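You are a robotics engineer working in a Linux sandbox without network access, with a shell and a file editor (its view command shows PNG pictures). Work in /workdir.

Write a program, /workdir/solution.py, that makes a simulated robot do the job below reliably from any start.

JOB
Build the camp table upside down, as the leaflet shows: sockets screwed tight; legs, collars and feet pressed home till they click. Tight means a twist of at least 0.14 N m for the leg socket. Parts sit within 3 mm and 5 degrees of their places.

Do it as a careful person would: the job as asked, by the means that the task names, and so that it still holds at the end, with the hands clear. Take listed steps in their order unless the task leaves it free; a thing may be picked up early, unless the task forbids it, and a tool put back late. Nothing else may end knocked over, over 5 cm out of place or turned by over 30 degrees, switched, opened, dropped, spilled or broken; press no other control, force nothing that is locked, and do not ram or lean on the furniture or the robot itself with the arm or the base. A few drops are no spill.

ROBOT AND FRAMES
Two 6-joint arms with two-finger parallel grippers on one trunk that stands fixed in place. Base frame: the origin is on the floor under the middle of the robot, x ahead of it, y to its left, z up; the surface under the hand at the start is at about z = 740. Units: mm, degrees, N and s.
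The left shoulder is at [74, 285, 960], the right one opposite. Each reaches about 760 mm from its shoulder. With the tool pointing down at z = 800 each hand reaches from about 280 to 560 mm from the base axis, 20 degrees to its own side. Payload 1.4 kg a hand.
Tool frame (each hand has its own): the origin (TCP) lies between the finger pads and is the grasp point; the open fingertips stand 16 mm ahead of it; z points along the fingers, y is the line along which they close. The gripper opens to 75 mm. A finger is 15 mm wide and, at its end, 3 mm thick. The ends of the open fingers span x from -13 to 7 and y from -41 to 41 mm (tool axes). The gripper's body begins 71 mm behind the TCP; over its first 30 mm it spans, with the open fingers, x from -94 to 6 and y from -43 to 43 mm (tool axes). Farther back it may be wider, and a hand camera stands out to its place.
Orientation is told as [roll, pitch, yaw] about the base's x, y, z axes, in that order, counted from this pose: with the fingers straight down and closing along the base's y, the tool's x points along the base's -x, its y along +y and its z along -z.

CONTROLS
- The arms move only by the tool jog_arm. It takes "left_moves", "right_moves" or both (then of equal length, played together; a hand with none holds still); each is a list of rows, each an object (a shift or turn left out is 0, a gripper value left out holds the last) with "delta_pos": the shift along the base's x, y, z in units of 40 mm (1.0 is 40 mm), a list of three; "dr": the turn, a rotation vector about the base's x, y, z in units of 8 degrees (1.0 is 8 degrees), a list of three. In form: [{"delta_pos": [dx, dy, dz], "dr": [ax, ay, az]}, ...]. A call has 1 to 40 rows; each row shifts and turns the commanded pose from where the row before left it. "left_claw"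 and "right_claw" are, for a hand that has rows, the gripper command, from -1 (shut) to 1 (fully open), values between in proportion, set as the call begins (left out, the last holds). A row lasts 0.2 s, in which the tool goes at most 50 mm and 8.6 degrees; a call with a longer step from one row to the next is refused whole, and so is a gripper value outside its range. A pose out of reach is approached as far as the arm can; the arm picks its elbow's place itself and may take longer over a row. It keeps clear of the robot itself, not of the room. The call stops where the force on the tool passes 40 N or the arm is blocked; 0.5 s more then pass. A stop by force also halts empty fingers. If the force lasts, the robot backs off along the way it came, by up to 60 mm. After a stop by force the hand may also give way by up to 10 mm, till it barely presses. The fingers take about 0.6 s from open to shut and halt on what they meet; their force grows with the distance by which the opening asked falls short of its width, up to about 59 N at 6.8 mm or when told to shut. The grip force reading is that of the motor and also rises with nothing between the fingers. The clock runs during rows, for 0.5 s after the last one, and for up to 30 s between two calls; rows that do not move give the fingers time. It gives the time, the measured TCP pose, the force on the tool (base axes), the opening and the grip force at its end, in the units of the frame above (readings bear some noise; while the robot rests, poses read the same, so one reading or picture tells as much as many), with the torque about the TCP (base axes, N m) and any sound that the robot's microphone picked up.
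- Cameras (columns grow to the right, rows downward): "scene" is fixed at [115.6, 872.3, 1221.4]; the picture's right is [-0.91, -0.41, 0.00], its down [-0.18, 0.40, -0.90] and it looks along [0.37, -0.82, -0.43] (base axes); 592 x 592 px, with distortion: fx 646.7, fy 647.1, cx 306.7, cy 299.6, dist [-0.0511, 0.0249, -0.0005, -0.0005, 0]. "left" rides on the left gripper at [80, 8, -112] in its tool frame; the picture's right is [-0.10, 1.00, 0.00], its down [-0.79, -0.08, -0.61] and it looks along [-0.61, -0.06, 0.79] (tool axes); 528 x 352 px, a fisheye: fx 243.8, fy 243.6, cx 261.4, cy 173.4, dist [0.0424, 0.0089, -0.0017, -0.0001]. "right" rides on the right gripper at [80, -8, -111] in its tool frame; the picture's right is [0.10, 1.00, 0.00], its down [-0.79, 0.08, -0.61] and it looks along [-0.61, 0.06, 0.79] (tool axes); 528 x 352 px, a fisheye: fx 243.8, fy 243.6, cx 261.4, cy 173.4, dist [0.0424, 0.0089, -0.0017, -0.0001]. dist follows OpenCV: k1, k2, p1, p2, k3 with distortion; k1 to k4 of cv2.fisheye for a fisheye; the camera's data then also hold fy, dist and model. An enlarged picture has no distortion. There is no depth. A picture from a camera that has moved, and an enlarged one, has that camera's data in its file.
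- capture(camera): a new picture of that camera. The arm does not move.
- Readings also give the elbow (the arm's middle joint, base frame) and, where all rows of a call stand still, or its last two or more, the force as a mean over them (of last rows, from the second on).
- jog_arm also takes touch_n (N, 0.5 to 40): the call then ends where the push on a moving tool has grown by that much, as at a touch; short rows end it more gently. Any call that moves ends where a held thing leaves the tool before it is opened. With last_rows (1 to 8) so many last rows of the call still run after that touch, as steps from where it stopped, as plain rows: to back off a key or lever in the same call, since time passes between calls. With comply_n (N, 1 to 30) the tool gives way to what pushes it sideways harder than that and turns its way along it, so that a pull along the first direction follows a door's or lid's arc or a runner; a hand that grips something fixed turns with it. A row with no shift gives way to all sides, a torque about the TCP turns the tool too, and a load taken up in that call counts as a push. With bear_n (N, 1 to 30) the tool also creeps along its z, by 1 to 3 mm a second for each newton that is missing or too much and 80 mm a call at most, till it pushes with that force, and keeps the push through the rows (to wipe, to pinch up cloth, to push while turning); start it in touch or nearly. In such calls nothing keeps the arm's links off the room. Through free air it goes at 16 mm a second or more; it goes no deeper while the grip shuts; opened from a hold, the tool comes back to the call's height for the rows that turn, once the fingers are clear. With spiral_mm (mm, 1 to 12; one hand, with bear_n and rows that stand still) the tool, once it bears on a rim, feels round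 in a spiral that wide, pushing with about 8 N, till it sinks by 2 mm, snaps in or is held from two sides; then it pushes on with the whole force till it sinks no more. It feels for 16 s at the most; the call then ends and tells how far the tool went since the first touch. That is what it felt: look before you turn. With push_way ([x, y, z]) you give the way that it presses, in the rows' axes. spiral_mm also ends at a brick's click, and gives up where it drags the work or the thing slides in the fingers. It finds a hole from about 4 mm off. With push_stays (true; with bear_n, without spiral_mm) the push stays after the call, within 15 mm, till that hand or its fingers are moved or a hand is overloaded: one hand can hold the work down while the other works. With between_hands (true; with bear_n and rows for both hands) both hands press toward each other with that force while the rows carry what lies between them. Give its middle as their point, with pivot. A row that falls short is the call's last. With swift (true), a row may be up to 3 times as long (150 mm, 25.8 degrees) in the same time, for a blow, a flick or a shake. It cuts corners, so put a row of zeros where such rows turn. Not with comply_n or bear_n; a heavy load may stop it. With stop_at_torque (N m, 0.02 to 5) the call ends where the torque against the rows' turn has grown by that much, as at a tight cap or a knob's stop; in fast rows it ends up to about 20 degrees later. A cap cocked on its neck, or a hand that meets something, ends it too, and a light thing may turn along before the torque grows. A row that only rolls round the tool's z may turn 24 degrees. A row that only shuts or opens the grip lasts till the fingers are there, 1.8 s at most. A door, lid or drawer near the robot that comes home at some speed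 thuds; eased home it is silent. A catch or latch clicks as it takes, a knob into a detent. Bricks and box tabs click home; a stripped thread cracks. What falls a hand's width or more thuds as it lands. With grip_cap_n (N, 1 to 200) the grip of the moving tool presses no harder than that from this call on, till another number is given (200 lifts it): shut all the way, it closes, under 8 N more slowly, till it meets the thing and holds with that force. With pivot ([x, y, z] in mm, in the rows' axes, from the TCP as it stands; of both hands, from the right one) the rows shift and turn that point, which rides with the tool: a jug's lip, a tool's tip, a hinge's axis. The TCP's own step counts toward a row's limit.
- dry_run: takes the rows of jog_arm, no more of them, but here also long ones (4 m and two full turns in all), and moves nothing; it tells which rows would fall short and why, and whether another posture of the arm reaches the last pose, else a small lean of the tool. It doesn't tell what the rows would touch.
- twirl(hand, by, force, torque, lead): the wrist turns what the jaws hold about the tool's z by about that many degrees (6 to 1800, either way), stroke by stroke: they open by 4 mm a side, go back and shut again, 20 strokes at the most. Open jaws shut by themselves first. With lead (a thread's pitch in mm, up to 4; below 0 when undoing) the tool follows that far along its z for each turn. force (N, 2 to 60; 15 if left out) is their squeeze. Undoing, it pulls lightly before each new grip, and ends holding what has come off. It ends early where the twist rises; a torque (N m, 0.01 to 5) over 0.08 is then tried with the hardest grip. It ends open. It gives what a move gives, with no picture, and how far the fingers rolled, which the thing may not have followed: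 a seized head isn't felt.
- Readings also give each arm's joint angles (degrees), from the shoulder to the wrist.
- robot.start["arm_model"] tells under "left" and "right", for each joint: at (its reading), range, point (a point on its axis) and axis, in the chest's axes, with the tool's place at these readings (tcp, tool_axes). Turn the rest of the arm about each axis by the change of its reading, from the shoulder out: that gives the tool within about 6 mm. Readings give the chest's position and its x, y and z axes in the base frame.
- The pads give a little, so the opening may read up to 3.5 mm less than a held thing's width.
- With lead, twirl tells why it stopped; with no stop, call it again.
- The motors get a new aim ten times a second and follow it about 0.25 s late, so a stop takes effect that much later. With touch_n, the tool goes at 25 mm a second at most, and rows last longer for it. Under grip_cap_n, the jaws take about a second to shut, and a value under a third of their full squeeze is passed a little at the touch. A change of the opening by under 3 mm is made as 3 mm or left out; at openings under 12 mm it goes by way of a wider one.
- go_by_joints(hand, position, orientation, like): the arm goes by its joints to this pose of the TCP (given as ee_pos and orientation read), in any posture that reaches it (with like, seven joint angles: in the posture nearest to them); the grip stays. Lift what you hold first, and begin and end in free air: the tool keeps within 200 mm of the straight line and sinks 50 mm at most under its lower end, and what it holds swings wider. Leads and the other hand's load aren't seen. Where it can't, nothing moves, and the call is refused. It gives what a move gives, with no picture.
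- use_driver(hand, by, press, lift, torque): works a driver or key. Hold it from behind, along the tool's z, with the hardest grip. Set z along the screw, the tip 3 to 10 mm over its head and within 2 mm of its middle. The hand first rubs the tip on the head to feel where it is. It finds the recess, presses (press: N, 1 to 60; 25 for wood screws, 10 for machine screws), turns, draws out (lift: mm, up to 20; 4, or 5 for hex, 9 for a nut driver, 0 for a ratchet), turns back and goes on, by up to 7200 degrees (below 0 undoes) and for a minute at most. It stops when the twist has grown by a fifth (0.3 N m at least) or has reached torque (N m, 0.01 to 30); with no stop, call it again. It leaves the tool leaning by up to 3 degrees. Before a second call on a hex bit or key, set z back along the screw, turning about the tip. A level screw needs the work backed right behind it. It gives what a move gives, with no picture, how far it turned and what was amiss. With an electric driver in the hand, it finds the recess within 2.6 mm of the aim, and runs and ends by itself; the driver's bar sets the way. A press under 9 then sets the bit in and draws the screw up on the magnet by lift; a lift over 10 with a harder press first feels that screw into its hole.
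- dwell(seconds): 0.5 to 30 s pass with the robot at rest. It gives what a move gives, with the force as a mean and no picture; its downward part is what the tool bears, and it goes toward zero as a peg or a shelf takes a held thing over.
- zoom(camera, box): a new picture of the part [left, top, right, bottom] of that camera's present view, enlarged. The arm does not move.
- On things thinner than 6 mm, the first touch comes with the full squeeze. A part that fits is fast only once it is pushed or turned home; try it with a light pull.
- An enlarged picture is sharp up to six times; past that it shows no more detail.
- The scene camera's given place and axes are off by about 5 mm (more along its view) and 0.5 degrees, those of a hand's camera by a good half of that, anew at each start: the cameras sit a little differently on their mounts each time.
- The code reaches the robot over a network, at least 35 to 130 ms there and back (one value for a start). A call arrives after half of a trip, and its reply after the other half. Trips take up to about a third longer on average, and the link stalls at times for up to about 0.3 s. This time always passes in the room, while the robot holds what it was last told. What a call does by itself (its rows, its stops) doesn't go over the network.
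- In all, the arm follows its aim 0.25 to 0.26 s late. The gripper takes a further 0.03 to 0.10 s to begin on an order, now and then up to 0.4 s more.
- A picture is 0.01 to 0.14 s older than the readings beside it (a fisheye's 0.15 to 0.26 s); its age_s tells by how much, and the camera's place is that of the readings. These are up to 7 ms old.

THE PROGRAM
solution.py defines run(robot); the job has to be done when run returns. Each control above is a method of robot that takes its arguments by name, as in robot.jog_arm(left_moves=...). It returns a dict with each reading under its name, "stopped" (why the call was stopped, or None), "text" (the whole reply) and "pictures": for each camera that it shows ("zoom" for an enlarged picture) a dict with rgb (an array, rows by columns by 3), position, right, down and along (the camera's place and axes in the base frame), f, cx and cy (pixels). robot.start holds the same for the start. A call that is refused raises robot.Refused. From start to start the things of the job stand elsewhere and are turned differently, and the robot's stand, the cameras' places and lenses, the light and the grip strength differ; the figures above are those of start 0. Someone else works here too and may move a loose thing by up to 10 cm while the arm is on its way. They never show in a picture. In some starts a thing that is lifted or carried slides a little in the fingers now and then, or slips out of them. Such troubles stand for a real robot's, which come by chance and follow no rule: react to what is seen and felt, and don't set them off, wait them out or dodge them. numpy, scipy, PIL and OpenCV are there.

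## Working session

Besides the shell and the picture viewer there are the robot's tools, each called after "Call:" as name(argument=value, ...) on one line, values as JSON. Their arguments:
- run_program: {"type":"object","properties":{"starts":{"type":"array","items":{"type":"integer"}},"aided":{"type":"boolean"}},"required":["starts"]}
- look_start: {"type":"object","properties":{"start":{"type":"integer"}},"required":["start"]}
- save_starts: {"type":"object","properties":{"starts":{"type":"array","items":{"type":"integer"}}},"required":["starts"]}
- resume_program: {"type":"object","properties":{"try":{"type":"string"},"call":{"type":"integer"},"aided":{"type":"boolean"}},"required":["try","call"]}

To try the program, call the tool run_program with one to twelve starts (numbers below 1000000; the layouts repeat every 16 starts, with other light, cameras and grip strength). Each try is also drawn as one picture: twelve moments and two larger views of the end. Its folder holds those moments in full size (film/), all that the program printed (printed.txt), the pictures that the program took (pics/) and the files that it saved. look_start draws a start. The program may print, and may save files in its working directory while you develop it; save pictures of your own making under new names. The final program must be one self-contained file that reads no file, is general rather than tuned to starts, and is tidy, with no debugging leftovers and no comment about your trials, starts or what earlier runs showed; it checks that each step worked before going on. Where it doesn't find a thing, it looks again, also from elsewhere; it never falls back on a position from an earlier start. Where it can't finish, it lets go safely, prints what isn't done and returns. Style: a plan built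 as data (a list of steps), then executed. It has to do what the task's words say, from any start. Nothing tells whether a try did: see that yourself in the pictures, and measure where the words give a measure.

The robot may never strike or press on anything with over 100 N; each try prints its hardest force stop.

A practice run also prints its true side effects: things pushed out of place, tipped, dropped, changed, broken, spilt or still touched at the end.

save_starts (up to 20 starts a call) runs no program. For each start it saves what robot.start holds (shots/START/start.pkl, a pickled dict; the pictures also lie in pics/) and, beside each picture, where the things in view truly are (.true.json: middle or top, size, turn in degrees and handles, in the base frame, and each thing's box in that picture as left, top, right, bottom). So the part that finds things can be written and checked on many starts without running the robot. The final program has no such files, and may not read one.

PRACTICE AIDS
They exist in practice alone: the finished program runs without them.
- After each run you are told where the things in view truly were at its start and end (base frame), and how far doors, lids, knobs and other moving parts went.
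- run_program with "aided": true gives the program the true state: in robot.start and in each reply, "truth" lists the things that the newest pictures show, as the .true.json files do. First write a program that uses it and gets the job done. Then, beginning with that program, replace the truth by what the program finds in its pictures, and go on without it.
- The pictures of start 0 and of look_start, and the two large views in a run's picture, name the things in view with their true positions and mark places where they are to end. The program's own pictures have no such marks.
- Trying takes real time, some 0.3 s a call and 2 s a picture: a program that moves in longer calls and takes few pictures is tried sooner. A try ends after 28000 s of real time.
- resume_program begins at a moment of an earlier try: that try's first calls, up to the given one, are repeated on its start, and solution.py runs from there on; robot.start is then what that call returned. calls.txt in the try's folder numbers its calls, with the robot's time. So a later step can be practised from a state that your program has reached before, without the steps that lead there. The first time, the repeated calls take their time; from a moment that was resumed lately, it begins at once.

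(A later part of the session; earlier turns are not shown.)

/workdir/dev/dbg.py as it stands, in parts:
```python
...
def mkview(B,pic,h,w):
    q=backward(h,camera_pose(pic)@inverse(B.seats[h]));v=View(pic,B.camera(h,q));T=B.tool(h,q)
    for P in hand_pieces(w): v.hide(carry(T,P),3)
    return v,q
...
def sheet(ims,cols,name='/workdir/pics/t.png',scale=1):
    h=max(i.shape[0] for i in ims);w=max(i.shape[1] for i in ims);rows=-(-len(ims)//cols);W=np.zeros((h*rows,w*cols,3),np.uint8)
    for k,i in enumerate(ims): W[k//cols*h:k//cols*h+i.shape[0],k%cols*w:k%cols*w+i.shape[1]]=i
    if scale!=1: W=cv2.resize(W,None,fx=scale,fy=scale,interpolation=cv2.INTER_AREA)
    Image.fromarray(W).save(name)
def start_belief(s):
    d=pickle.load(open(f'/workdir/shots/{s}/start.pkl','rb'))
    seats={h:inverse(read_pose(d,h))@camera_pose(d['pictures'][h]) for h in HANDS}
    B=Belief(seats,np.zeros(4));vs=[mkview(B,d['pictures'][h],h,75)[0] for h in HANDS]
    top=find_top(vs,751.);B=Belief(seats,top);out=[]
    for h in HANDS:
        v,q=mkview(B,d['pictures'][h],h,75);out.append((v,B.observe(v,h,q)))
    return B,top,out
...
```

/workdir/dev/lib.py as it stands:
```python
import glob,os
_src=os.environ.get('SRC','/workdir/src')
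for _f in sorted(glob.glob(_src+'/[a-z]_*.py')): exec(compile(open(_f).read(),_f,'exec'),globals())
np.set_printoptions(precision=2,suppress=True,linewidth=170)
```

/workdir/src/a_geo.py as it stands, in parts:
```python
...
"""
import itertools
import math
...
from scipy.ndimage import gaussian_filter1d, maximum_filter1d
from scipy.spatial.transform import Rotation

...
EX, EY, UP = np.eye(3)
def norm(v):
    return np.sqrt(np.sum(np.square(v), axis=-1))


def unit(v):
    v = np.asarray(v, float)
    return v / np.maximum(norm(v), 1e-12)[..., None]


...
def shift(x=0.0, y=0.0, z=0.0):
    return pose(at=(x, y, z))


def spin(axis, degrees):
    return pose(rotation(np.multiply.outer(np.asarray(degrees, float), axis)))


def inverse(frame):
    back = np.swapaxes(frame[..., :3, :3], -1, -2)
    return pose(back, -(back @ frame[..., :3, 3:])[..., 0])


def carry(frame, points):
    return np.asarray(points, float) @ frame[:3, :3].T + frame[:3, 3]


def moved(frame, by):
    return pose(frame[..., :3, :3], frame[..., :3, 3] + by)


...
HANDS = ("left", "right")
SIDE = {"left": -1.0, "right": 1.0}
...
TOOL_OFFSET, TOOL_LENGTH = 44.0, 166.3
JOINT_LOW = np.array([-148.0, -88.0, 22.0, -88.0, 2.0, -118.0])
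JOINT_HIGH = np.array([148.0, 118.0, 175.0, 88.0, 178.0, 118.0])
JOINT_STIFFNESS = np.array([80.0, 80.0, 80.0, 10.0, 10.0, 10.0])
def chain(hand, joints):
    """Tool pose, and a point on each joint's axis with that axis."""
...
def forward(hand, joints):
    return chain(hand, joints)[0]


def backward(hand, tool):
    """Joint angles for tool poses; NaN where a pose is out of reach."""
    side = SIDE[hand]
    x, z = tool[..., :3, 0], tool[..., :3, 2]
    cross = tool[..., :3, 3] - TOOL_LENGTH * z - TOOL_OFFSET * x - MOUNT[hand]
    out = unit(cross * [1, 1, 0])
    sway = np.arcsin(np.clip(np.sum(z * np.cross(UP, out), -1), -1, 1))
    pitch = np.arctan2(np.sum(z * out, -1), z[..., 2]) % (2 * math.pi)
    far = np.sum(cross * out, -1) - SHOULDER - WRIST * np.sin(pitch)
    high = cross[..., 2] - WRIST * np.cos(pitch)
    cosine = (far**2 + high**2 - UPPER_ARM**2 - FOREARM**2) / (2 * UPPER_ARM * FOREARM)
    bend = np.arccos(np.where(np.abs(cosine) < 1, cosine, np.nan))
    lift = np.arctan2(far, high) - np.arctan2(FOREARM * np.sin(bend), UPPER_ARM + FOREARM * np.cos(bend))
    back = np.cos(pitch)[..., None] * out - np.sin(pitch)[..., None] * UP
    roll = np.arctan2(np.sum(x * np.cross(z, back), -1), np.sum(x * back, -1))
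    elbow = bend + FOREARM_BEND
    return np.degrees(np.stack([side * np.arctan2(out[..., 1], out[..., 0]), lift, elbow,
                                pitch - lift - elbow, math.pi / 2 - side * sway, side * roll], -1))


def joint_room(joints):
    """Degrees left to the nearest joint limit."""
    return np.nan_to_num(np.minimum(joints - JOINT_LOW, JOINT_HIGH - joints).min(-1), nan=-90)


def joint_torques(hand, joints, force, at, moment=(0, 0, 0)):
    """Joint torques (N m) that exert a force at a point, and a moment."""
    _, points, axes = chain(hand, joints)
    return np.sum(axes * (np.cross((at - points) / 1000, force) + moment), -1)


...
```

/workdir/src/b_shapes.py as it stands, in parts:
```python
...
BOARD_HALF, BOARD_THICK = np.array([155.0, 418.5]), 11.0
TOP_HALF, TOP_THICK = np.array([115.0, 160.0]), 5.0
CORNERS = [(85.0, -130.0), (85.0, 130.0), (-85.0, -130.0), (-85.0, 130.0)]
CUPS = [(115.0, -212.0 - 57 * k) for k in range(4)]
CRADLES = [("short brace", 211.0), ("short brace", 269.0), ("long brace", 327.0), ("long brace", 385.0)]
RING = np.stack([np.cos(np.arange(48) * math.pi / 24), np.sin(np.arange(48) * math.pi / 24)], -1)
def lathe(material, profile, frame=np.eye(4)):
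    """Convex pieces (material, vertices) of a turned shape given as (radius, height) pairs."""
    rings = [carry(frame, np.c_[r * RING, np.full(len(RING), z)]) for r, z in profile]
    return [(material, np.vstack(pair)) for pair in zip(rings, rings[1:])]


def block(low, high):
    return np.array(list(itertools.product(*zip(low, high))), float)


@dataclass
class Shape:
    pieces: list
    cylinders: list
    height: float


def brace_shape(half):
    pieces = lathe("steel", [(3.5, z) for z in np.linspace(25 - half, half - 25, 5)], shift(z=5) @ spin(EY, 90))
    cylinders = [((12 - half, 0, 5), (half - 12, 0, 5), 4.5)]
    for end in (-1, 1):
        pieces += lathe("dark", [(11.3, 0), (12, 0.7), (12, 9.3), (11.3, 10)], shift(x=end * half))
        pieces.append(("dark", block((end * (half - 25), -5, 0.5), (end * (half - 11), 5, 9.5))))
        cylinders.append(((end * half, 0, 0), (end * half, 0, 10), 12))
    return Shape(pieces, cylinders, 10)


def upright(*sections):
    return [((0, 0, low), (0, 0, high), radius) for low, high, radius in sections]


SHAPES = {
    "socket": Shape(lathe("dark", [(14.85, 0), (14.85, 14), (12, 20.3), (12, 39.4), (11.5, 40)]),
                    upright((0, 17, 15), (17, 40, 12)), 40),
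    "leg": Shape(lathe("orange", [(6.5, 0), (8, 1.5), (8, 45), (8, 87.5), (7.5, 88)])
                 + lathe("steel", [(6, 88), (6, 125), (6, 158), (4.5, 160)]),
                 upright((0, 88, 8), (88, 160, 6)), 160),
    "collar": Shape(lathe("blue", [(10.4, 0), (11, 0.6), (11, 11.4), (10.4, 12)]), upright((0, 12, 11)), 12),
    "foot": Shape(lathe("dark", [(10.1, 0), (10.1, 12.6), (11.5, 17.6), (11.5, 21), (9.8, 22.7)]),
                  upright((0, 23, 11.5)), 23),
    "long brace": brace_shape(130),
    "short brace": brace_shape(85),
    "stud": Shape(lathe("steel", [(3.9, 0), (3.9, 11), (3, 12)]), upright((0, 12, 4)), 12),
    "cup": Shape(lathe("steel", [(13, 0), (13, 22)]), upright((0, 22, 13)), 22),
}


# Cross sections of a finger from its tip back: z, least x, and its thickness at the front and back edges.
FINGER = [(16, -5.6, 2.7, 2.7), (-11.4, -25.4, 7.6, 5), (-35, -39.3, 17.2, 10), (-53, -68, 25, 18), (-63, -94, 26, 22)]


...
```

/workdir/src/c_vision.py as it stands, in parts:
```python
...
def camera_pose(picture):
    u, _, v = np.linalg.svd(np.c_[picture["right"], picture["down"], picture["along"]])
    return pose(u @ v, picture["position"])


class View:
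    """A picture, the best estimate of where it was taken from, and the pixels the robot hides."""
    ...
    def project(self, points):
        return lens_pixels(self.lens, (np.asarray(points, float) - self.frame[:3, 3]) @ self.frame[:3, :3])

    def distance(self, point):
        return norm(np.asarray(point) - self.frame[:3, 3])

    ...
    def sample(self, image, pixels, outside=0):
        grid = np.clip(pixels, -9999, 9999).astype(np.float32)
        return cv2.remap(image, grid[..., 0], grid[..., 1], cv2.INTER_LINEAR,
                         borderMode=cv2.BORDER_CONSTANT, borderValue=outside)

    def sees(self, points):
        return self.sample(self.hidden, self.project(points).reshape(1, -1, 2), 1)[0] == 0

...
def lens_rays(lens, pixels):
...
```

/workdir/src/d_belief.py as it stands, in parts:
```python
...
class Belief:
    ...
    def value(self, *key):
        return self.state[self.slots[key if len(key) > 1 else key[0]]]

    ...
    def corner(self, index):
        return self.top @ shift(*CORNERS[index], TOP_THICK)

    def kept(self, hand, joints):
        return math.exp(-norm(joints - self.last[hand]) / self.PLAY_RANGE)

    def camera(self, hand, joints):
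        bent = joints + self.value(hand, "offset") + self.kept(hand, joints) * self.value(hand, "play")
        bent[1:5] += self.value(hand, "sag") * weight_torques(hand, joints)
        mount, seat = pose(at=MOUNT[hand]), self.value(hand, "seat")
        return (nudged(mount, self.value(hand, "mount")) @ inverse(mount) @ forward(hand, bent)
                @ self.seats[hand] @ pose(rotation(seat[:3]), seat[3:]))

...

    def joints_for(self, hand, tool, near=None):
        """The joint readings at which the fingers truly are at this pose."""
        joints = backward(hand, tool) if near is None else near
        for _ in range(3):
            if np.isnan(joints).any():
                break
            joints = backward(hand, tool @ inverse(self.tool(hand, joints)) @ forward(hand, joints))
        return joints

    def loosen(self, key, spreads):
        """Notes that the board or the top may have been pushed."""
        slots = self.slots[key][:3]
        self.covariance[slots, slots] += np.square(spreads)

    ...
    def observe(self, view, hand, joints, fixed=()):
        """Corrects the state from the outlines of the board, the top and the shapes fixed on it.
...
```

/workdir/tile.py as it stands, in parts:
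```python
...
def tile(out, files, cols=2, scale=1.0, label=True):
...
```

```bash
cd /workdir; cat runs/010_start6/out.txt | cut -c1-260; cat runs/010_start6/printed.txt | tail -5; ls runs/010_start6/ runs/010_start6/pics| tr '\n' ' '
```

```text
look right 0.88 [ -1.08 484.24  43.5  750.99] [ -1.21 485.88  42.04]
look right 0.76 [ -0.51 486.13  44.57 751.79] [ -0.74 487.58  43.2 ]
look right 0.85 [ -0.41 486.51  45.9  752.4 ] [ -0.56 487.78  44.79]
look right 0.85 [ -0.16 487.92  46.68 752.  ] [ -0.32 489.14  45.8 ]
fit socket  [ 479.97 -217.12  768.36] [ 0.23 -0.97 -0.11] 0.27 moved [ 0.11  0.01 13.61 -1.68 -1.94 -0.13]
[-8.92 65.69 65.65 64.77 56.72 65.41]
look right 0.87 [ -0.31 487.04  46.05 750.6 ] [ -0.46 488.26  44.71]
at 42.0 [ 489.82 -251.18  778.09] lag [0. 0. 0. 0. 0. 0.] F [-7.0, 2.0, 20.4] M [-1.91, -1.17, -0.56] w 37.4 0.0
shut 43.5 [ 496.17 -253.23  776.51] lag [ 0.25  1.91  0.19 -6.4   2.    1.6 ] F [-5.0, -1.1, 19.5] M [-1.52, -0.77, -0.39] w 22.0 51.9
lifted 45.7 [ 489.02 -259.35  787.77] lag [ 3.04 -1.    0.81  7.32  5.89 68.73] F [0.9, -0.6, 0.1] M [0.0, -0.01, -0.03] w 22.0 52.0
    self.play(aims)
    ~~~~~~~~~^^^^^^
  File "/workdir/src/e_arm.py", line 55, in play
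    raise Setback(f"the {self.hand} arm was stopped: {self.reply['stopped']}")
lib.Setback: the right arm was stopped: stopped in row 12 (right hand): the held thing left the tool; the commanded pose is now the measured one
runs/010_start6/: calls.txt film film.png out.txt pics printed.txt solution.py z01_socket.png  runs/010_start6/pics: 000_left.json 000_left.png 000_right.json 000_right.png 000_scene.json 000_scene.png 004_right.json 004_right.png 005_zoom.json 005_zoom.png 008_right.json 008_right.png 012_right.json 012_right.png 018_right.json 018_right.png 019_zoom.json 019_zoom.png 031_right.json 031_right.png 
```

View /workdir/runs/010_start6/film.png

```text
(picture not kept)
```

```bash
cd /workdir/dev; cat > t6.py <<'E'
from dbg import *
import json,collections
C=[(435,50),(435,100),(535,0),(485,0),(535,100),(435,200),(485,50),(535,-50),(485,50),(385,100),(485,50),(435,0),(535,-50),(385,0),(385,50),(435,50)]
xs,ys=np.arange(-330,420,2.),np.arange(-660,660,2.)
ims=[];T=collections.Counter()
for s in range(16):
    d=pickle.load(open(f'/workdir/shots/{s}/start.pkl','rb'))
    for t in json.load(open(f'/workdir/shots/{s}/pics/000_scene.true.json'))['things']: T[t['name'],t['tilt']]+=1
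    B,_,o=start_belief(s)
    if s in (8,):continue
    G=carry(B.board,np.stack(np.broadcast_arrays(xs[::-1,None],ys[None,::-1],-11.),-1))
    acc=np.zeros(G.shape);n=np.zeros(G.shape[:2])
    for v,_ in o:
        px=v.project(G);ok=v.sample(v.hidden,px,1)==0;w=ok/v.distance(G)**6;im=v.sample(v.image,px);acc+=im/im[ok].mean()*110*w[...,None];n+=w
    im=np.clip(acc/np.maximum(n,1e-40)[...,None],0,255).astype(np.uint8)
    for x in (-200,185): im[int((xs[-1]-x)/2),::3]=(255,0,0)
    for y in (-600,-215,215,600): im[::3,int((ys[-1]-y)/2)]=(255,0,0)
    cv2.putText(im,str(s),(5,20),0,.7,(255,255,0),2);ims.append(im)
sheet(ims,3,scale=.85);print(sorted(T.items()))
E
python t6.py
```

```text
[(('leg socket', 0), 2), (('leg socket', 74), 1), (('leg socket', 77), 1), (('leg socket', 95), 5), (('leg socket', 96), 36), (('leg socket', 97), 1), (('leg socket', 99), 1), (('leg socket', 121), 1), (('lock collar', 0), 47), (('lock collar', 43), 1), (('long brace', 0), 32), (('rubber foot', 0), 48), (('short brace', 0), 32), (('table leg', 0), 48)]
```

View /workdir/pics/t.png

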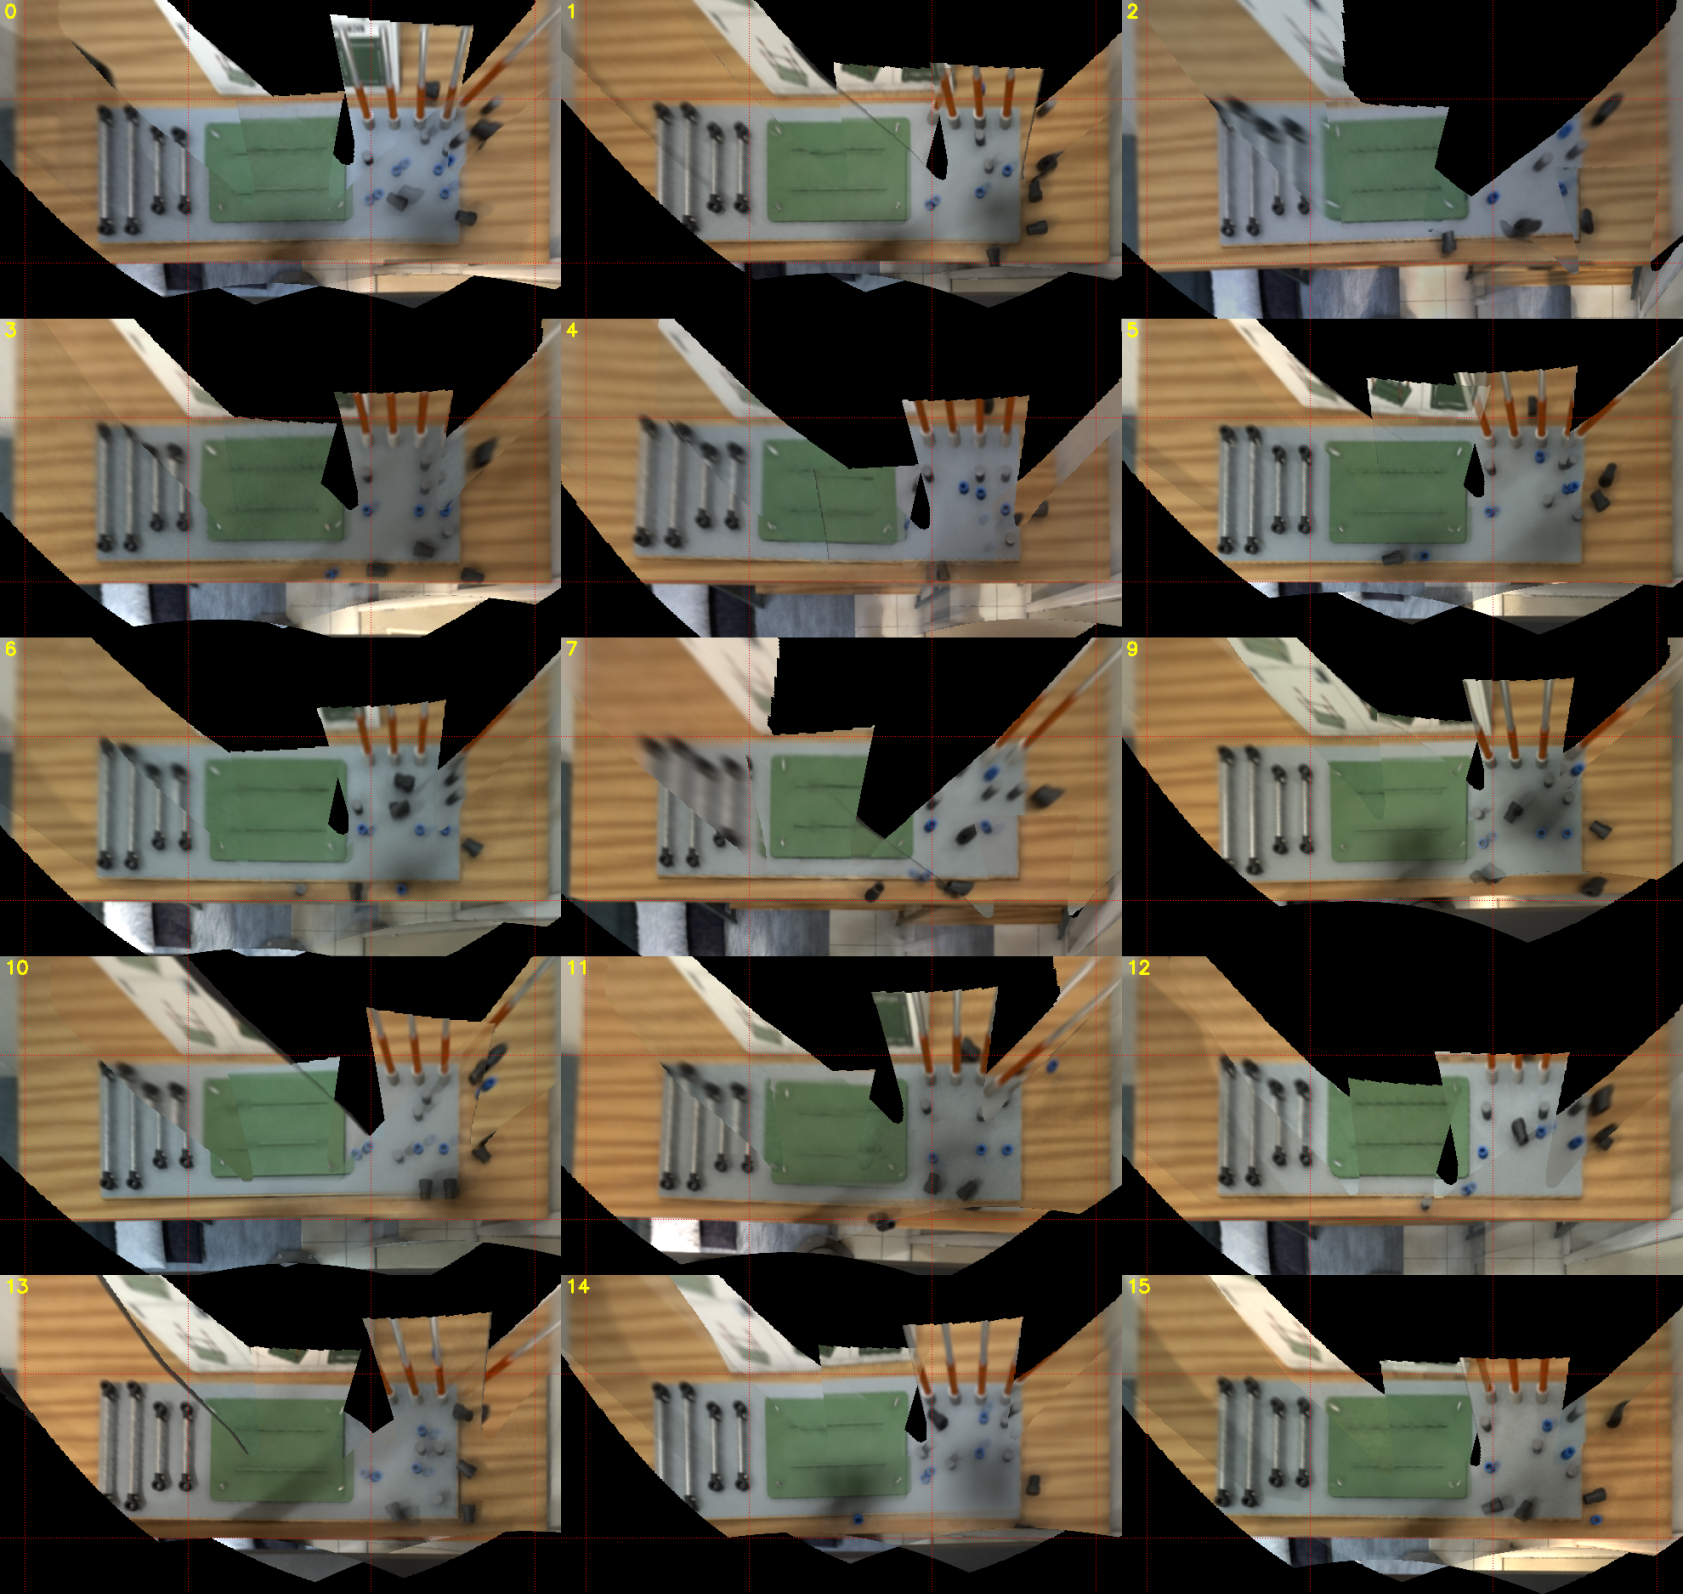

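```bash
cd /workdir/dev; cat > t7.py <<'E'
from dbg import *
ims=[]
def box(v,F,lo,hi,im,c):
    P=carry(F,block(lo,hi))
    for i in range(8):
        for b in (1,2,4):
            if not i&b:
                pts=np.linspace(P[i],P[i|b],30);ok=((pts-v.frame[:3,3])@v.frame[:3,2])>50
                for u in v.project(pts[ok]):
                    if np.abs(u).max()<2000: cv2.circle(im,tuple(int(x) for x in u),1,c,-1)
C=[(435,50),(435,100),(535,0),(485,0),(535,100),(435,200),(485,50),(535,-50),(485,50),(385,100),(485,50),(435,0),(535,-50),(385,0),(385,50),(435,50)]
for s in (0,5,6,9,2,13):
    p=pickle.load(open(f'/workdir/shots/{s}/start.pkl','rb'))['pictures']['scene'];v=View(p,camera_pose(p));im=np.clip(v.rgb*1.5,0,255).astype(np.uint8)
    box(v,np.eye(4),(-60,-400,845),(140,400,895),im,(255,0,0))
    box(v,shift(C[s][0]+185,C[s][1],740)@spin(EY,25),(0,-215,0),(3,215,305),im,(255,0,255))
    ims.append(im)
sheet(ims,3,scale=.9)
E
python t7.py
```

```text
(no output)
```

View /workdir/pics/t.png

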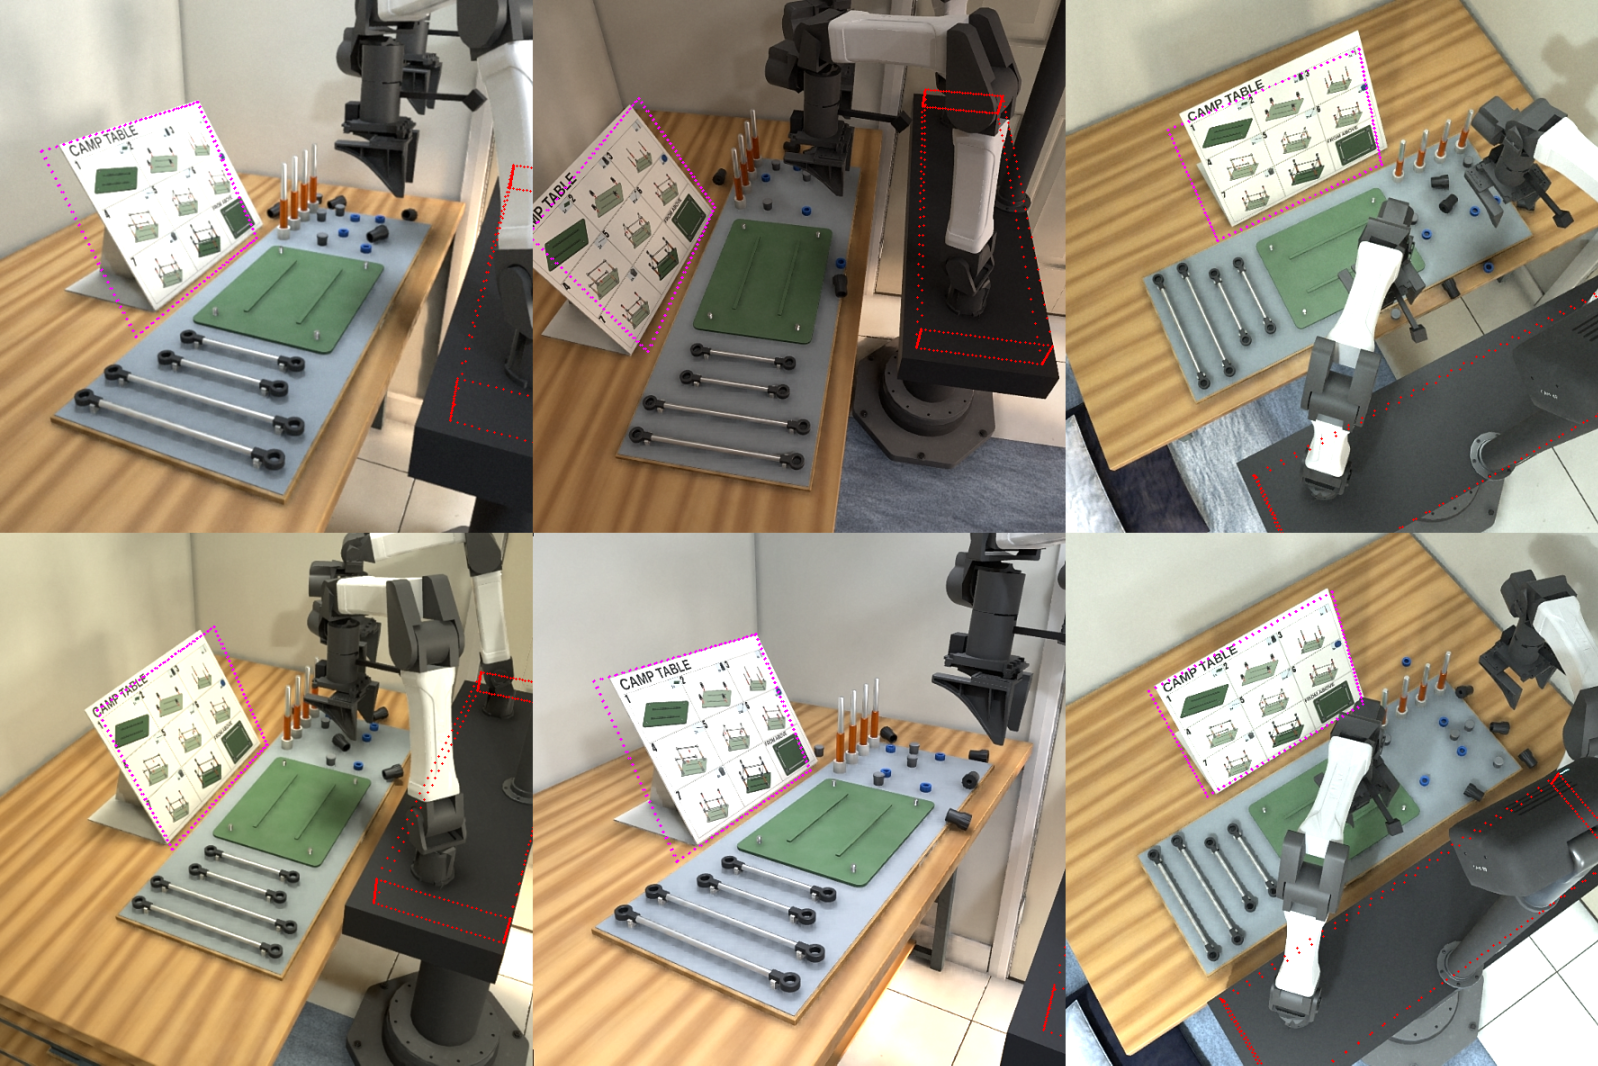

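```bash
cd /workdir/dev; cat > t7.py <<'E'
from dbg import *
def tri(obs):
    A=np.zeros((3,3));b=np.zeros(3)
    for s,u in obs:
        p=pickle.load(open(f'/workdir/shots/{s}/start.pkl','rb'))['pictures']['scene'];v=View(p,camera_pose(p));r=v.frame[:3,:3]@lens_rays(v.lens,np.array(u)/.9);M=np.eye(3)-np.outer(r,r);A+=M;b+=M@v.frame[:3,3]
    return np.linalg.solve(A,b)
print(tri([(0,(413,428)),(5,(366,355)),(6,(172,462)),(9,(345,373)),(13,(139,452))]),tri([(0,(408,474)),(5,(365,378)),(9,(343,402))]))
for s in range(16):
    d=pickle.load(open(f'/workdir/shots/{s}/start.pkl','rb'));print(s,[(np.array(d[h+'_ee_pos']).round(),np.array(d[h+'_orientation']).round()) for h in HANDS],d['pictures']['scene']['position'])
E
python t7.py
```

```text
[177.95 419.54 843.88] [167.54 444.82 808.23]
0 [(array([273.,  23., 966.]), array([-0., -0., -0.])), (array([ 301., -255., 1030.]), array([0., 0., 0.]))] [ 115.6  872.3 1221.4]
1 [(array([273.,  16., 965.]), array([ 0., -0., -0.])), (array([ 316., -239.,  965.]), array([-0., -0., -0.]))] [ 146.9  243.2 1868.4]
2 [(array([272.,  38., 992.]), array([-0., -0., -0.])), (array([ 204., -520.,  964.]), array([-1.,  0.,  0.]))] [ 129.7  826.  1244.7]
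3 [(array([274.,  11., 966.]), array([-0., -0., -0.])), (array([ 340., -288.,  965.]), array([ 0., -0.,  0.]))] [ 173.2  731.  1504.6]
4 [(array([261.,  65., 966.]), array([ 1.,  1., -0.])), (array([ 328., -222.,  997.]), array([-0., -0., -0.]))] [ -11.7  777.1 1411.5]
5 [(array([294., 160., 995.]), array([-0.,  0.,  0.])), (array([ 314., -113.,  987.]), array([ 0., -0.,  0.]))] [ 232.8  907.5 1534.6]
6 [(array([268.,  55., 965.]), array([ 0., -0., -0.])), (array([ 319., -233., 1008.]), array([ 0., -0.,  0.]))] [ -30.1  310.8 2150.5]
7 [(array([268.,  44., 992.]), array([ 1.,  1., -0.])), (array([ 195., -522.,  966.]), array([-1.,  1.,  0.]))] [ 229.4  802.3 1291. ]
8 [(array([268.,  43., 965.]), array([ 1.,  0., -0.])), (array([ 289., -265.,  965.]), array([ 0.,  1., -0.]))] [ -88.7  993.2 1695. ]
9 [(array([268.,  59., 966.]), array([-0., -0.,  0.])), (array([ 345., -194.,  965.]), array([-0., -0., -0.]))] [ -46.8 1167.4 1602. ]
10 [(array([271.,  38., 966.]), array([-0., -0., -0.])), (array([ 324., -310., 1014.]), array([ 0., -0.,  0.]))] [ 158.2   58.5 1875.1]
11 [(array([269.,  43., 966.]), array([-1., -0., -0.])), (array([ 334., -262.,  966.]), array([-0.,  1.,  0.]))] [ 168.7   96.8 1885.9]
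12 [(array([274., -18., 966.]), array([-0., -1., -0.])), (array([ 272., -287., 1017.]), array([-0.,  0., -0.]))] [ 139.4  860.6 1723.7]
13 [(array([274., -11., 966.]), array([-0., -0., -0.])), (array([ 287., -400., 1017.]), array([-0., -0., -0.]))] [ -85.9  288.4 2139.2]
14 [(array([274.,  20., 966.]), array([ 0., -0., -0.])), (array([ 303., -253.,  988.]), array([ 0., -0., -0.]))] [ -47.7  368.1 2160.4]
15 [(array([272.,  -8., 966.]), array([-1.,  0., -0.])), (array([ 310., -244.,  965.]), array([ 0., -0., -0.]))] [ 221.6  928.  1219.5]
```

```bash
cd /workdir/dev; cat > t7.py <<'E'
from dbg import *
B,_,_=start_belief(0);c=[]
for e in pickle.load(open(f'/workdir/runs/005_start0/log.pkl','rb')):
    h=e['cam'];v,q=mkview(B,e['pic'],h,75);B.observe(v,h,q)
    P=np.linspace((160,-430,870),(160,430,870),60);c.append((v.sees(P).mean(),v))
c.sort(key=lambda t:-t[0]);ims=[]
for f,v in c[:6]:
    print(f,v.frame[:3,3]);im=np.clip(v.rgb*2.,0,255).astype(np.uint8)
    for (x,z),col in (((178,844),(255,0,0)),((150,895),(0,255,0)),((150,850),(0,255,255))):
        for u in v.project(np.linspace((x,-430,z),(x,430,z),90)): cv2.circle(im,tuple(int(a) for a in u),1,col,-1)
    ims.append(im)
sheet(ims,3)
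E
python t7.py
```

```text
0.8666666666666667 [ 261.71 -418.54 1001.34]
0.7166666666666667 [372.82 402.1  952.8 ]
0.7166666666666667 [ 237.56  317.47 1007.46]
0.6666666666666666 [ 404.89 -378.03 1024.89]
0.65 [306.25 405.01 997.86]
0.5833333333333334 [ 295.99  276.34 1022.2 ]
```

View /workdir/pics/t.png

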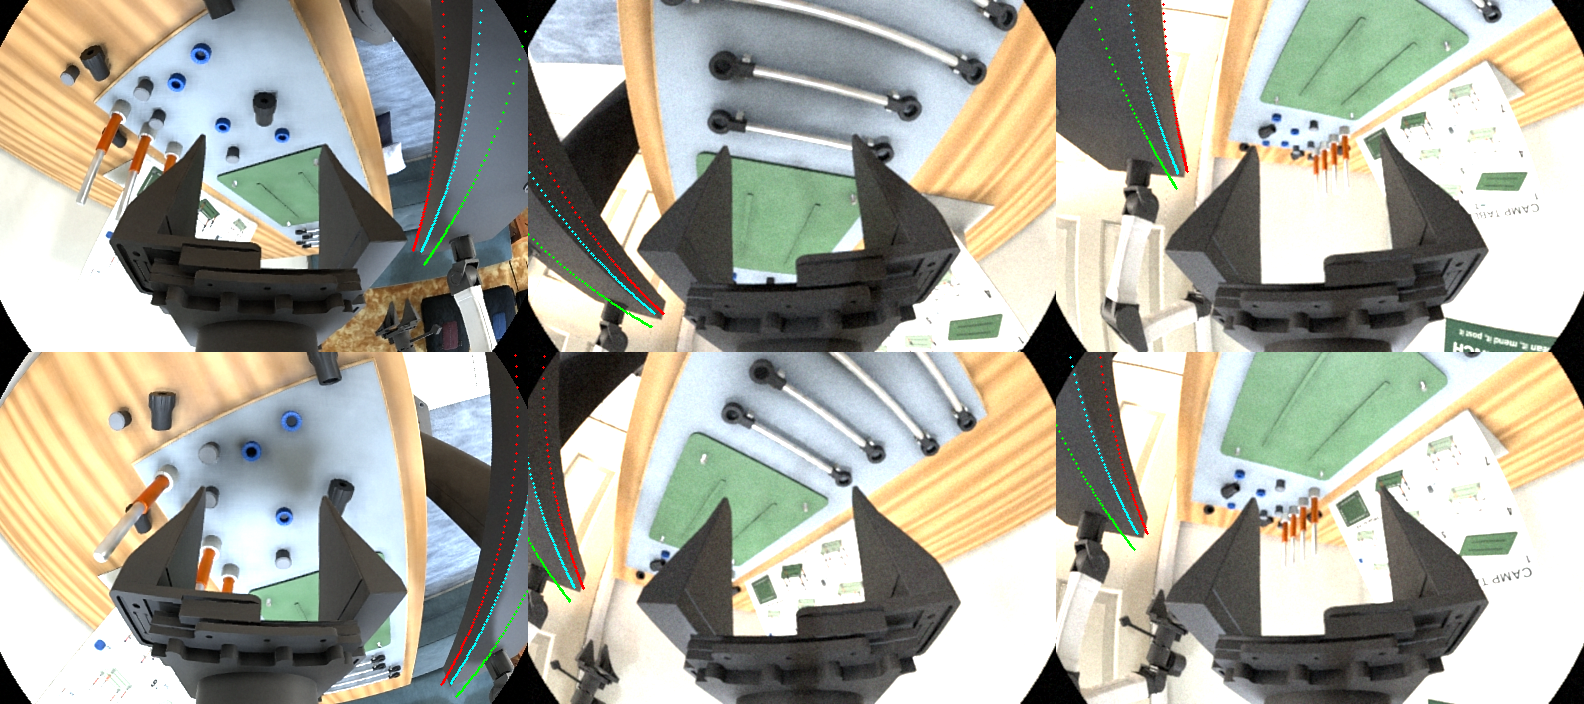

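```bash
cd /workdir; python - <<'E'
s=open('src/a_geo.py').read()
s=s.replace('''    """Joint angles for tool poses; NaN where a pose is out of reach."""''','''    """Joint angles for tool poses; they lie outside the limits where a pose is out of reach."""''')
s=s.replace("bend = np.arccos(np.where(np.abs(cosine) < 1, cosine, np.nan))","bend = np.arccos(np.clip(cosine, -1, 1))")
s=s.replace("return np.nan_to_num(np.minimum(joints - JOINT_LOW, JOINT_HIGH - joints).min(-1), nan=-90)","return np.minimum(joints - JOINT_LOW, JOINT_HIGH - joints).min(-1)")
a=s.index('def joint_torques')
s=s[:a]+'''def wind_up(hand, joints, force, at):
    """How far the soft joints must be aimed beyond where they stand to exert a force at a point."""
    _, points, axes = chain(hand, joints)
    torques = np.sum(axes * np.cross((at[..., None, :] - points) / 1000, force), -1)
    return np.degrees(torques / JOINT_STIFFNESS)


def weight_torques(hand, joints):
    """Rough gravity load (N m) on the shoulder, the elbow and the two wrist joints."""
    tool, points, axes = chain(hand, joints)
    masses = np.triu(np.tile([1.0, 0.9, 0.75, 0.7], (4, 1)))
    ends = np.concatenate([points[..., 2:5, :], points[..., 4:5, :] + 140 * tool[..., None, :3, 2]], -2)
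    levers = masses @ ((points[..., 1:5, :] + ends) / 2) - masses.sum(1)[:, None] * points[..., 1:5, :]
    return np.sum(np.cross(levers, -9.81e-3 * UP) * axes[..., 1:5, :], -1)


'''
s=s.replace("    return np.asarray(points, float) @ frame[:3, :3].T + frame[:3, 3]","    return np.asarray(points, float) @ frame[:3, :3].T + frame[:3, 3]")
open('src/a_geo.py','w').write(s)

s=open('src/d_belief.py').read()
s=s.replace("return math.exp(-norm(joints - self.last[hand]) / self.PLAY_RANGE)","return np.exp(-norm(joints - self.last[hand]) / self.PLAY_RANGE)")
s=s.replace('''self.kept(hand, joints) * self.value(hand, "play")
        bent[1:5] +=''','''self.kept(hand, joints)[..., None] * self.value(hand, "play")
        bent[..., 1:5] +=''')
a=s.index("    def joints_for");b=s.index("    def loosen")
s=s[:a]+'''    def joints_for(self, hand, tool, rounds=4):
        """The joint readings at which the fingers truly are at these poses."""
        joints = backward(hand, tool)
        for _ in range(rounds):
            joints = backward(hand, tool @ inverse(self.tool(hand, joints)) @ forward(hand, joints))
        return joints

'''+s[b:]
open('src/d_belief.py','w').write(s)

s=open('src/b_shapes.py').read()
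a=s.index('@dataclass\nclass Shape');b=s.index('# Cross sections')
s=s[:a]+'''@dataclass
class Shape:
    """Convex pieces for vision, cylinders for collisions, and what matters for gripping it.

    The bands (from, to, diameter) lie along the z axis of the spine; marks are the points that
    should stay in view when it is held; tilts are those in which it rests on a level surface.
    """
    pieces: list
    cylinders: list
    height: float
    bands: list = ()
    spine: np.ndarray = field(default_factory=pose)
    marks: list = ()
    symmetries: np.ndarray = field(default_factory=lambda: spin(UP, np.arange(0, 360, 10)))
    tilts: tuple = (0,)

    @property
    def middle(self):
        return np.array([0, 0, self.height / 2])

    @property
    def vertices(self):
        return np.vstack([vertices for _, vertices in self.pieces])


def turned(profiles, bands, **more):
    pieces = [piece for material, profile in profiles for piece in lathe(material, profile)]
    cylinders = [((0, 0, low), (0, 0, high), diameter / 2) for low, high, diameter in bands]
    return Shape(pieces, cylinders, bands[-1][1], bands, marks=[(0, 0, 0)], **more)


def brace_shape(half):
    spine = shift(z=5) @ spin(EY, 90)
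    pieces = lathe("steel", [(3.5, z) for z in np.linspace(25 - half, half - 25, 5)], spine)
    cylinders = [((12 - half, 0, 5), (half - 12, 0, 5), 4.5)]
    for end in (-1, 1):
        pieces += lathe("dark", [(11.3, 0), (12, 0.7), (12, 9.3), (11.3, 10)], shift(x=end * half))
        pieces.append(("dark", block((end * (half - 25), -5, 0.5), (end * (half - 11), 5, 9.5))))
        cylinders.append(((end * half, 0, 0), (end * half, 0, 10), 12))
    bands = [(-half - 12, 26 - half, 24), (26 - half, half - 26, 7), (half - 26, half + 12, 24)]
    return Shape(pieces, cylinders, 10, bands, spine, [(-half, 0, 5), (half, 0, 5)], spin(UP, [0, 180]))


SHAPES = {
    "socket": turned([("dark", [(14.85, 0), (14.85, 14), (12, 20.3), (12, 39.4), (11.5, 40)])],
                     [(0, 16, 30), (16, 20, 27), (20, 40, 24)], tilts=(96.4, 0, 180)),
    "leg": turned([("orange", [(6.5, 0), (8, 1.5), (8, 45), (8, 87.5), (7.5, 88)]),
                   ("steel", [(6, 88), (6, 125), (6, 158), (4.5, 160)])],
                  [(0, 88, 16), (88, 160, 12)], tilts=(90,)),
    "collar": turned([("blue", [(10.4, 0), (11, 0.6), (11, 11.4), (10.4, 12)])], [(0, 12, 22)], tilts=(0, 90)),
    "foot": turned([("dark", [(10.1, 0), (10.1, 12.6), (11.5, 17.6), (11.5, 21), (9.8, 22.7)])],
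                   [(0, 14, 20.2), (14, 22.7, 23)], tilts=(0, 85.4, 180)),
    "long brace": brace_shape(130),
    "short brace": brace_shape(85),
    "stud": turned([("steel", [(3.9, 0), (3.9, 11), (3, 12)])], [(0, 12, 8)]),
    "cup": turned([("steel", [(13, 0), (13, 22)])], [(0, 22, 26)]),
}


def resting(kind, tilt, heading, at):
    """The pose of a part that rests at this tilt, its middle over a point of a level surface."""
    shape = SHAPES[kind]
    frame = spin(UP, heading) @ spin(EY, tilt) @ shift(*-shape.middle)
    return moved(frame, at - UP * carry(frame, shape.vertices)[:, 2].min())


'''+s[b:]
s=s.replace('''TOP_HALF, TOP_THICK =''','''TABLE_LOW, TABLE_HIGH = np.array([-200.0, -620.0]), np.array([450.0, 620.0])
TOP_HALF, TOP_THICK =''')
open('src/b_shapes.py','w').write(s)
E
cat > src/f_world.py <<'E'
# ---------------------------------------------------------------- what stands where


@dataclass(eq=False)
class Part:
    """A part of the kit, with its pose relative to the board, the top or a hand."""
    kind: str
    base: str
    local: np.ndarray
    slot: int = None
    done: bool = False


def balls(points, radius):
    points = np.reshape(points, (-1, 3))
    return np.c_[points, np.full(len(points), radius)]


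def spaced(start, end, step):
    return np.linspace(start, end, 2 + int(np.max(np.abs(np.subtract(end, start))) / step))


@functools.cache
def hand_balls(width):
    """Balls (x, y, z, radius) that cover the fingers, the gripper and its camera, in the tool frame."""
    sections, cover = np.array(FINGER)[::-1], []
    for z in (16, 12, 8, 3, -3, -11, -19, -27, -35, -44, -53, -58, -63):
        least, front, back = (np.interp(z, sections[:, 0], sections[:, k]) for k in (1, 2, 3))
        step, radius = (5, 0) if z > -12 else (11, 2)
        face = np.vstack([spaced((7, 0, z), (least, 0, z), step), spaced((7, front, z), (least, back, z), step)])
        cover += [balls((face + [0, width / 2, 0]) * [1, side, 1], radius) for side in (1, -1)]
    half = max(43, width / 2 + 26) - 7
    for z in (-71, -93):
        cover.append(balls([(x, y, z) for x in spaced(-87, 0, 16) for y in spaced(-half, half, 16)], 11))
    cover.append(balls(spaced((-TOOL_OFFSET, 0, -120), (-TOOL_OFFSET, 0, -190), 25), 36))
    cover.append(balls(spaced((-10, 0, -128), (75, 0, -122), 12), 13))
    cover.append(balls([(87, -8, -120), (87, 8, -120)], 23))
    return np.vstack(cover)


@functools.cache
def part_balls(kind):
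    cover = []
    for start, end, radius in SHAPES[kind].cylinders:
        axis = spaced(start, end, 7)
        thin = radius < 9
        cover.append(balls(axis if thin else axis[:, None] + np.c_[radius * RING[::4], np.zeros(12)], radius * thin))
    return np.vstack(cover)


def carry_balls(frames, cover):
    centres = cover[:, :3] @ np.swapaxes(frames[..., :3, :3], -1, -2) + frames[..., None, :3, 3]
    return np.concatenate([centres, np.broadcast_to(cover[:, 3:], centres.shape[:-1] + (1,))], -1)


def link_balls(hand, joints):
    """Balls that cover the elbow, the forearm and the wrist."""
    _, points, axes = chain(hand, joints)
    elbow, wrist, cross = (points[..., k, :] for k in (2, 3, 4))
    centres = [elbow + share * (wrist - elbow) for share in np.linspace(0, 1, 6)]
    centres += [cross, cross - 62 * SIDE[hand] * axes[..., 4, :]]
    return np.concatenate([np.stack(centres, -2), np.full(elbow.shape[:-1] + (len(centres), 1), 48.0)], -1)


def signed_distance(beyond):
    return norm(np.maximum(beyond, 0)) + np.minimum(beyond.max(-1), 0)


class Obstacles:
    """Boxes (frame, low corner, high corner) and cylinders (start, end, radius)."""

    FAR = 25.0

    def __init__(self, boxes, cylinders):
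        self.boxes = [(inverse(frame @ shift(*np.add(low, high) / 2)), np.subtract(high, low) / 2)
                      for frame, low, high in boxes]
        starts, ends, self.radii = (np.array(column, float) for column in zip(*cylinders))
        self.centres, self.axes, self.halves = (starts + ends) / 2, unit(ends - starts), norm(ends - starts) / 2

    def gap(self, covers):
        """The least distance from each set of balls to any obstacle, up to FAR."""
        gaps = np.full(len(covers), self.FAR)
        for first in range(0, len(covers), 64):
            some = covers[first:first + 64].astype(np.float32)
            points, radii = some[..., :3].reshape(-1, 3), some[..., 3].ravel()
            least = np.full(len(points), self.FAR, np.float32)
            for back, half in self.boxes:
                beyond = np.abs(points @ back[:3, :3].T.astype(np.float32) + back[:3, 3].astype(np.float32)) - half
                near = np.flatnonzero(np.maximum(np.maximum(beyond[:, 0], beyond[:, 1]), beyond[:, 2]) < radii + self.FAR)
                least[near] = np.minimum(least[near], signed_distance(beyond[near]) - radii[near])
            reach = np.hypot(self.halves, self.radii) + self.FAR
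            rows, k = np.nonzero(cdist(points, self.centres) < reach + radii[:, None])
            offset = points[rows] - self.centres[k]
            along = np.sum(offset * self.axes[k], -1)
            aside = norm(offset - along[:, None] * self.axes[k])
            distance = signed_distance(np.c_[aside - self.radii[k], np.abs(along) - self.halves[k]]) - radii[rows]
            np.minimum.at(least, rows, distance.astype(np.float32))
            gaps[first:first + 64] = least.reshape(len(some), -1).min(1)
        return gaps


class World:
    def __init__(self, belief, arms):
        self.belief, self.arms = belief, arms
        self.parts = [Part("leg", "board", shift(*cup)) for cup in CUPS]
        self.parts += [Part(kind, "board", shift(0, y, 7)) for kind, y in CRADLES]

    def base(self, name):
        return self.arms[name].tool if name in HANDS else getattr(self.belief, name)

    def frame(self, part):
        return self.base(part.base) @ part.local

    def put(self, part, frame, base="board"):
        part.base, part.local = base, inverse(self.base(base)) @ frame

    def fitted(self, kind, slot):
        return next((part for part in self.parts if (part.kind, part.slot) == (kind, slot)), None)

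    def level(self, point, radius=0.0):
        """The height of the highest surface within a radius of this point."""
        board, top = self.belief.board, self.belief.top
        for frame, half, height in ((top, TOP_HALF, TOP_THICK), (board, BOARD_HALF, 0.0)):
            if (np.abs(carry(inverse(frame), point)[:2]) < half + radius).all():
                return board[2, 3] + height
        return board[2, 3] - BOARD_THICK

    def things(self, skip=None):
        """Shapes and poses of the cups, the studs and all parts that aren't in a hand."""
        things = [("cup", self.belief.board @ shift(*cup)) for cup in CUPS]
        things += [("stud", self.belief.corner(k)) for k in range(4) if not self.fitted("socket", k)]
        return things + [(part.kind, self.frame(part)) for part in self.parts
                         if part is not skip and part.base not in HANDS]

    def obstacles(self, hand=None, skip=None, surfaces=True):
        board, top = self.belief.board, self.belief.top
        boxes = [(board @ shift(170, 0, -BOARD_THICK) @ spin(EY, 25), (0, -235, 0), (200, 235, 340)),
                 (board, (-900, -900, -500), (900, TABLE_LOW[1] + 10, 900)),
                 (np.eye(4), (-100, -440, 800), (170, 440, 880))]
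        if surfaces:
            boxes += [(board, (TABLE_LOW[0], -900, -90), (900, 900, -BOARD_THICK)),
                      (board, (*-BOARD_HALF, -20), (*BOARD_HALF, 0)), (top, (*-TOP_HALF, -9), (*TOP_HALF, TOP_THICK))]
        cylinders = [(*carry(frame, [start, end]), radius) for kind, frame in self.things(skip)
                     for start, end, radius in SHAPES[kind].cylinders]
        cylinders += [(*carry(top, [(x, -100, TOP_THICK), (x, 100, TOP_THICK)]), 3.5) for x in (-43, 43)]
        cylinders += [(*carry(board, [(x, y, 0), (x, y, 14)]), 9) for kind, y in CRADLES
                      for x in np.array(SHAPES[kind].marks)[:, 0] + [18, -18]]
        for other in self.arms.values():
            if hand and other.hand != hand:
                points, tool = chain(other.hand, other.joints)[1], other.tool
                cylinders += [(points[k], points[k + 1] + 40 * unit(points[k + 1] - points[k]), 65) for k in (1, 2, 3)]
                cylinders += [(*carry(tool, [(-44, 0, -200), (-30, 0, 20)]), 100), (*carry(tool, [(0, 0, -120), (115, 0, -120)]), 40)]
        return Obstacles(boxes, cylinders)

    def gaps(self, obstacles, hand, joints, width, load=None):
        """Clearances of an arm in these postures; load is the kind and tool-frame pose of what it holds."""
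        cover = hand_balls(round(width))
        if load:
            cover = np.vstack([cover, carry_balls(load[1], part_balls(load[0]))])
        tools = self.belief.tool(hand, joints)
        return obstacles.gap(np.concatenate([carry_balls(tools, cover), link_balls(hand, joints)], -2))


E
sed -i 's/^import itertools/import functools\nimport itertools/; s/^from scipy.spatial.transform/from scipy.spatial.distance import cdist\nfrom scipy.spatial.transform/' src/a_geo.py
cd dev; python - <<'E'
from dbg import *
import time
q=np.array([10,30,70,40,80,20.])
for h in HANDS:
    T,p,a=chain(h,q);print(h,T[:3,0],(link_balls(h,q)[-1,:3]-p[4]))
print(weight_torques('left',q),weight_torques('left',np.array([q,q]))[1],len(hand_balls(30)))
E
```

```text
left [-0.8  -0.2  -0.56] [46.77 -8.25 39.85]
right [-0.8   0.2  -0.56] [46.77  8.25 39.85]
[9.19 5.5  0.81 0.06] [9.19 5.5  0.81 0.06] 447
```

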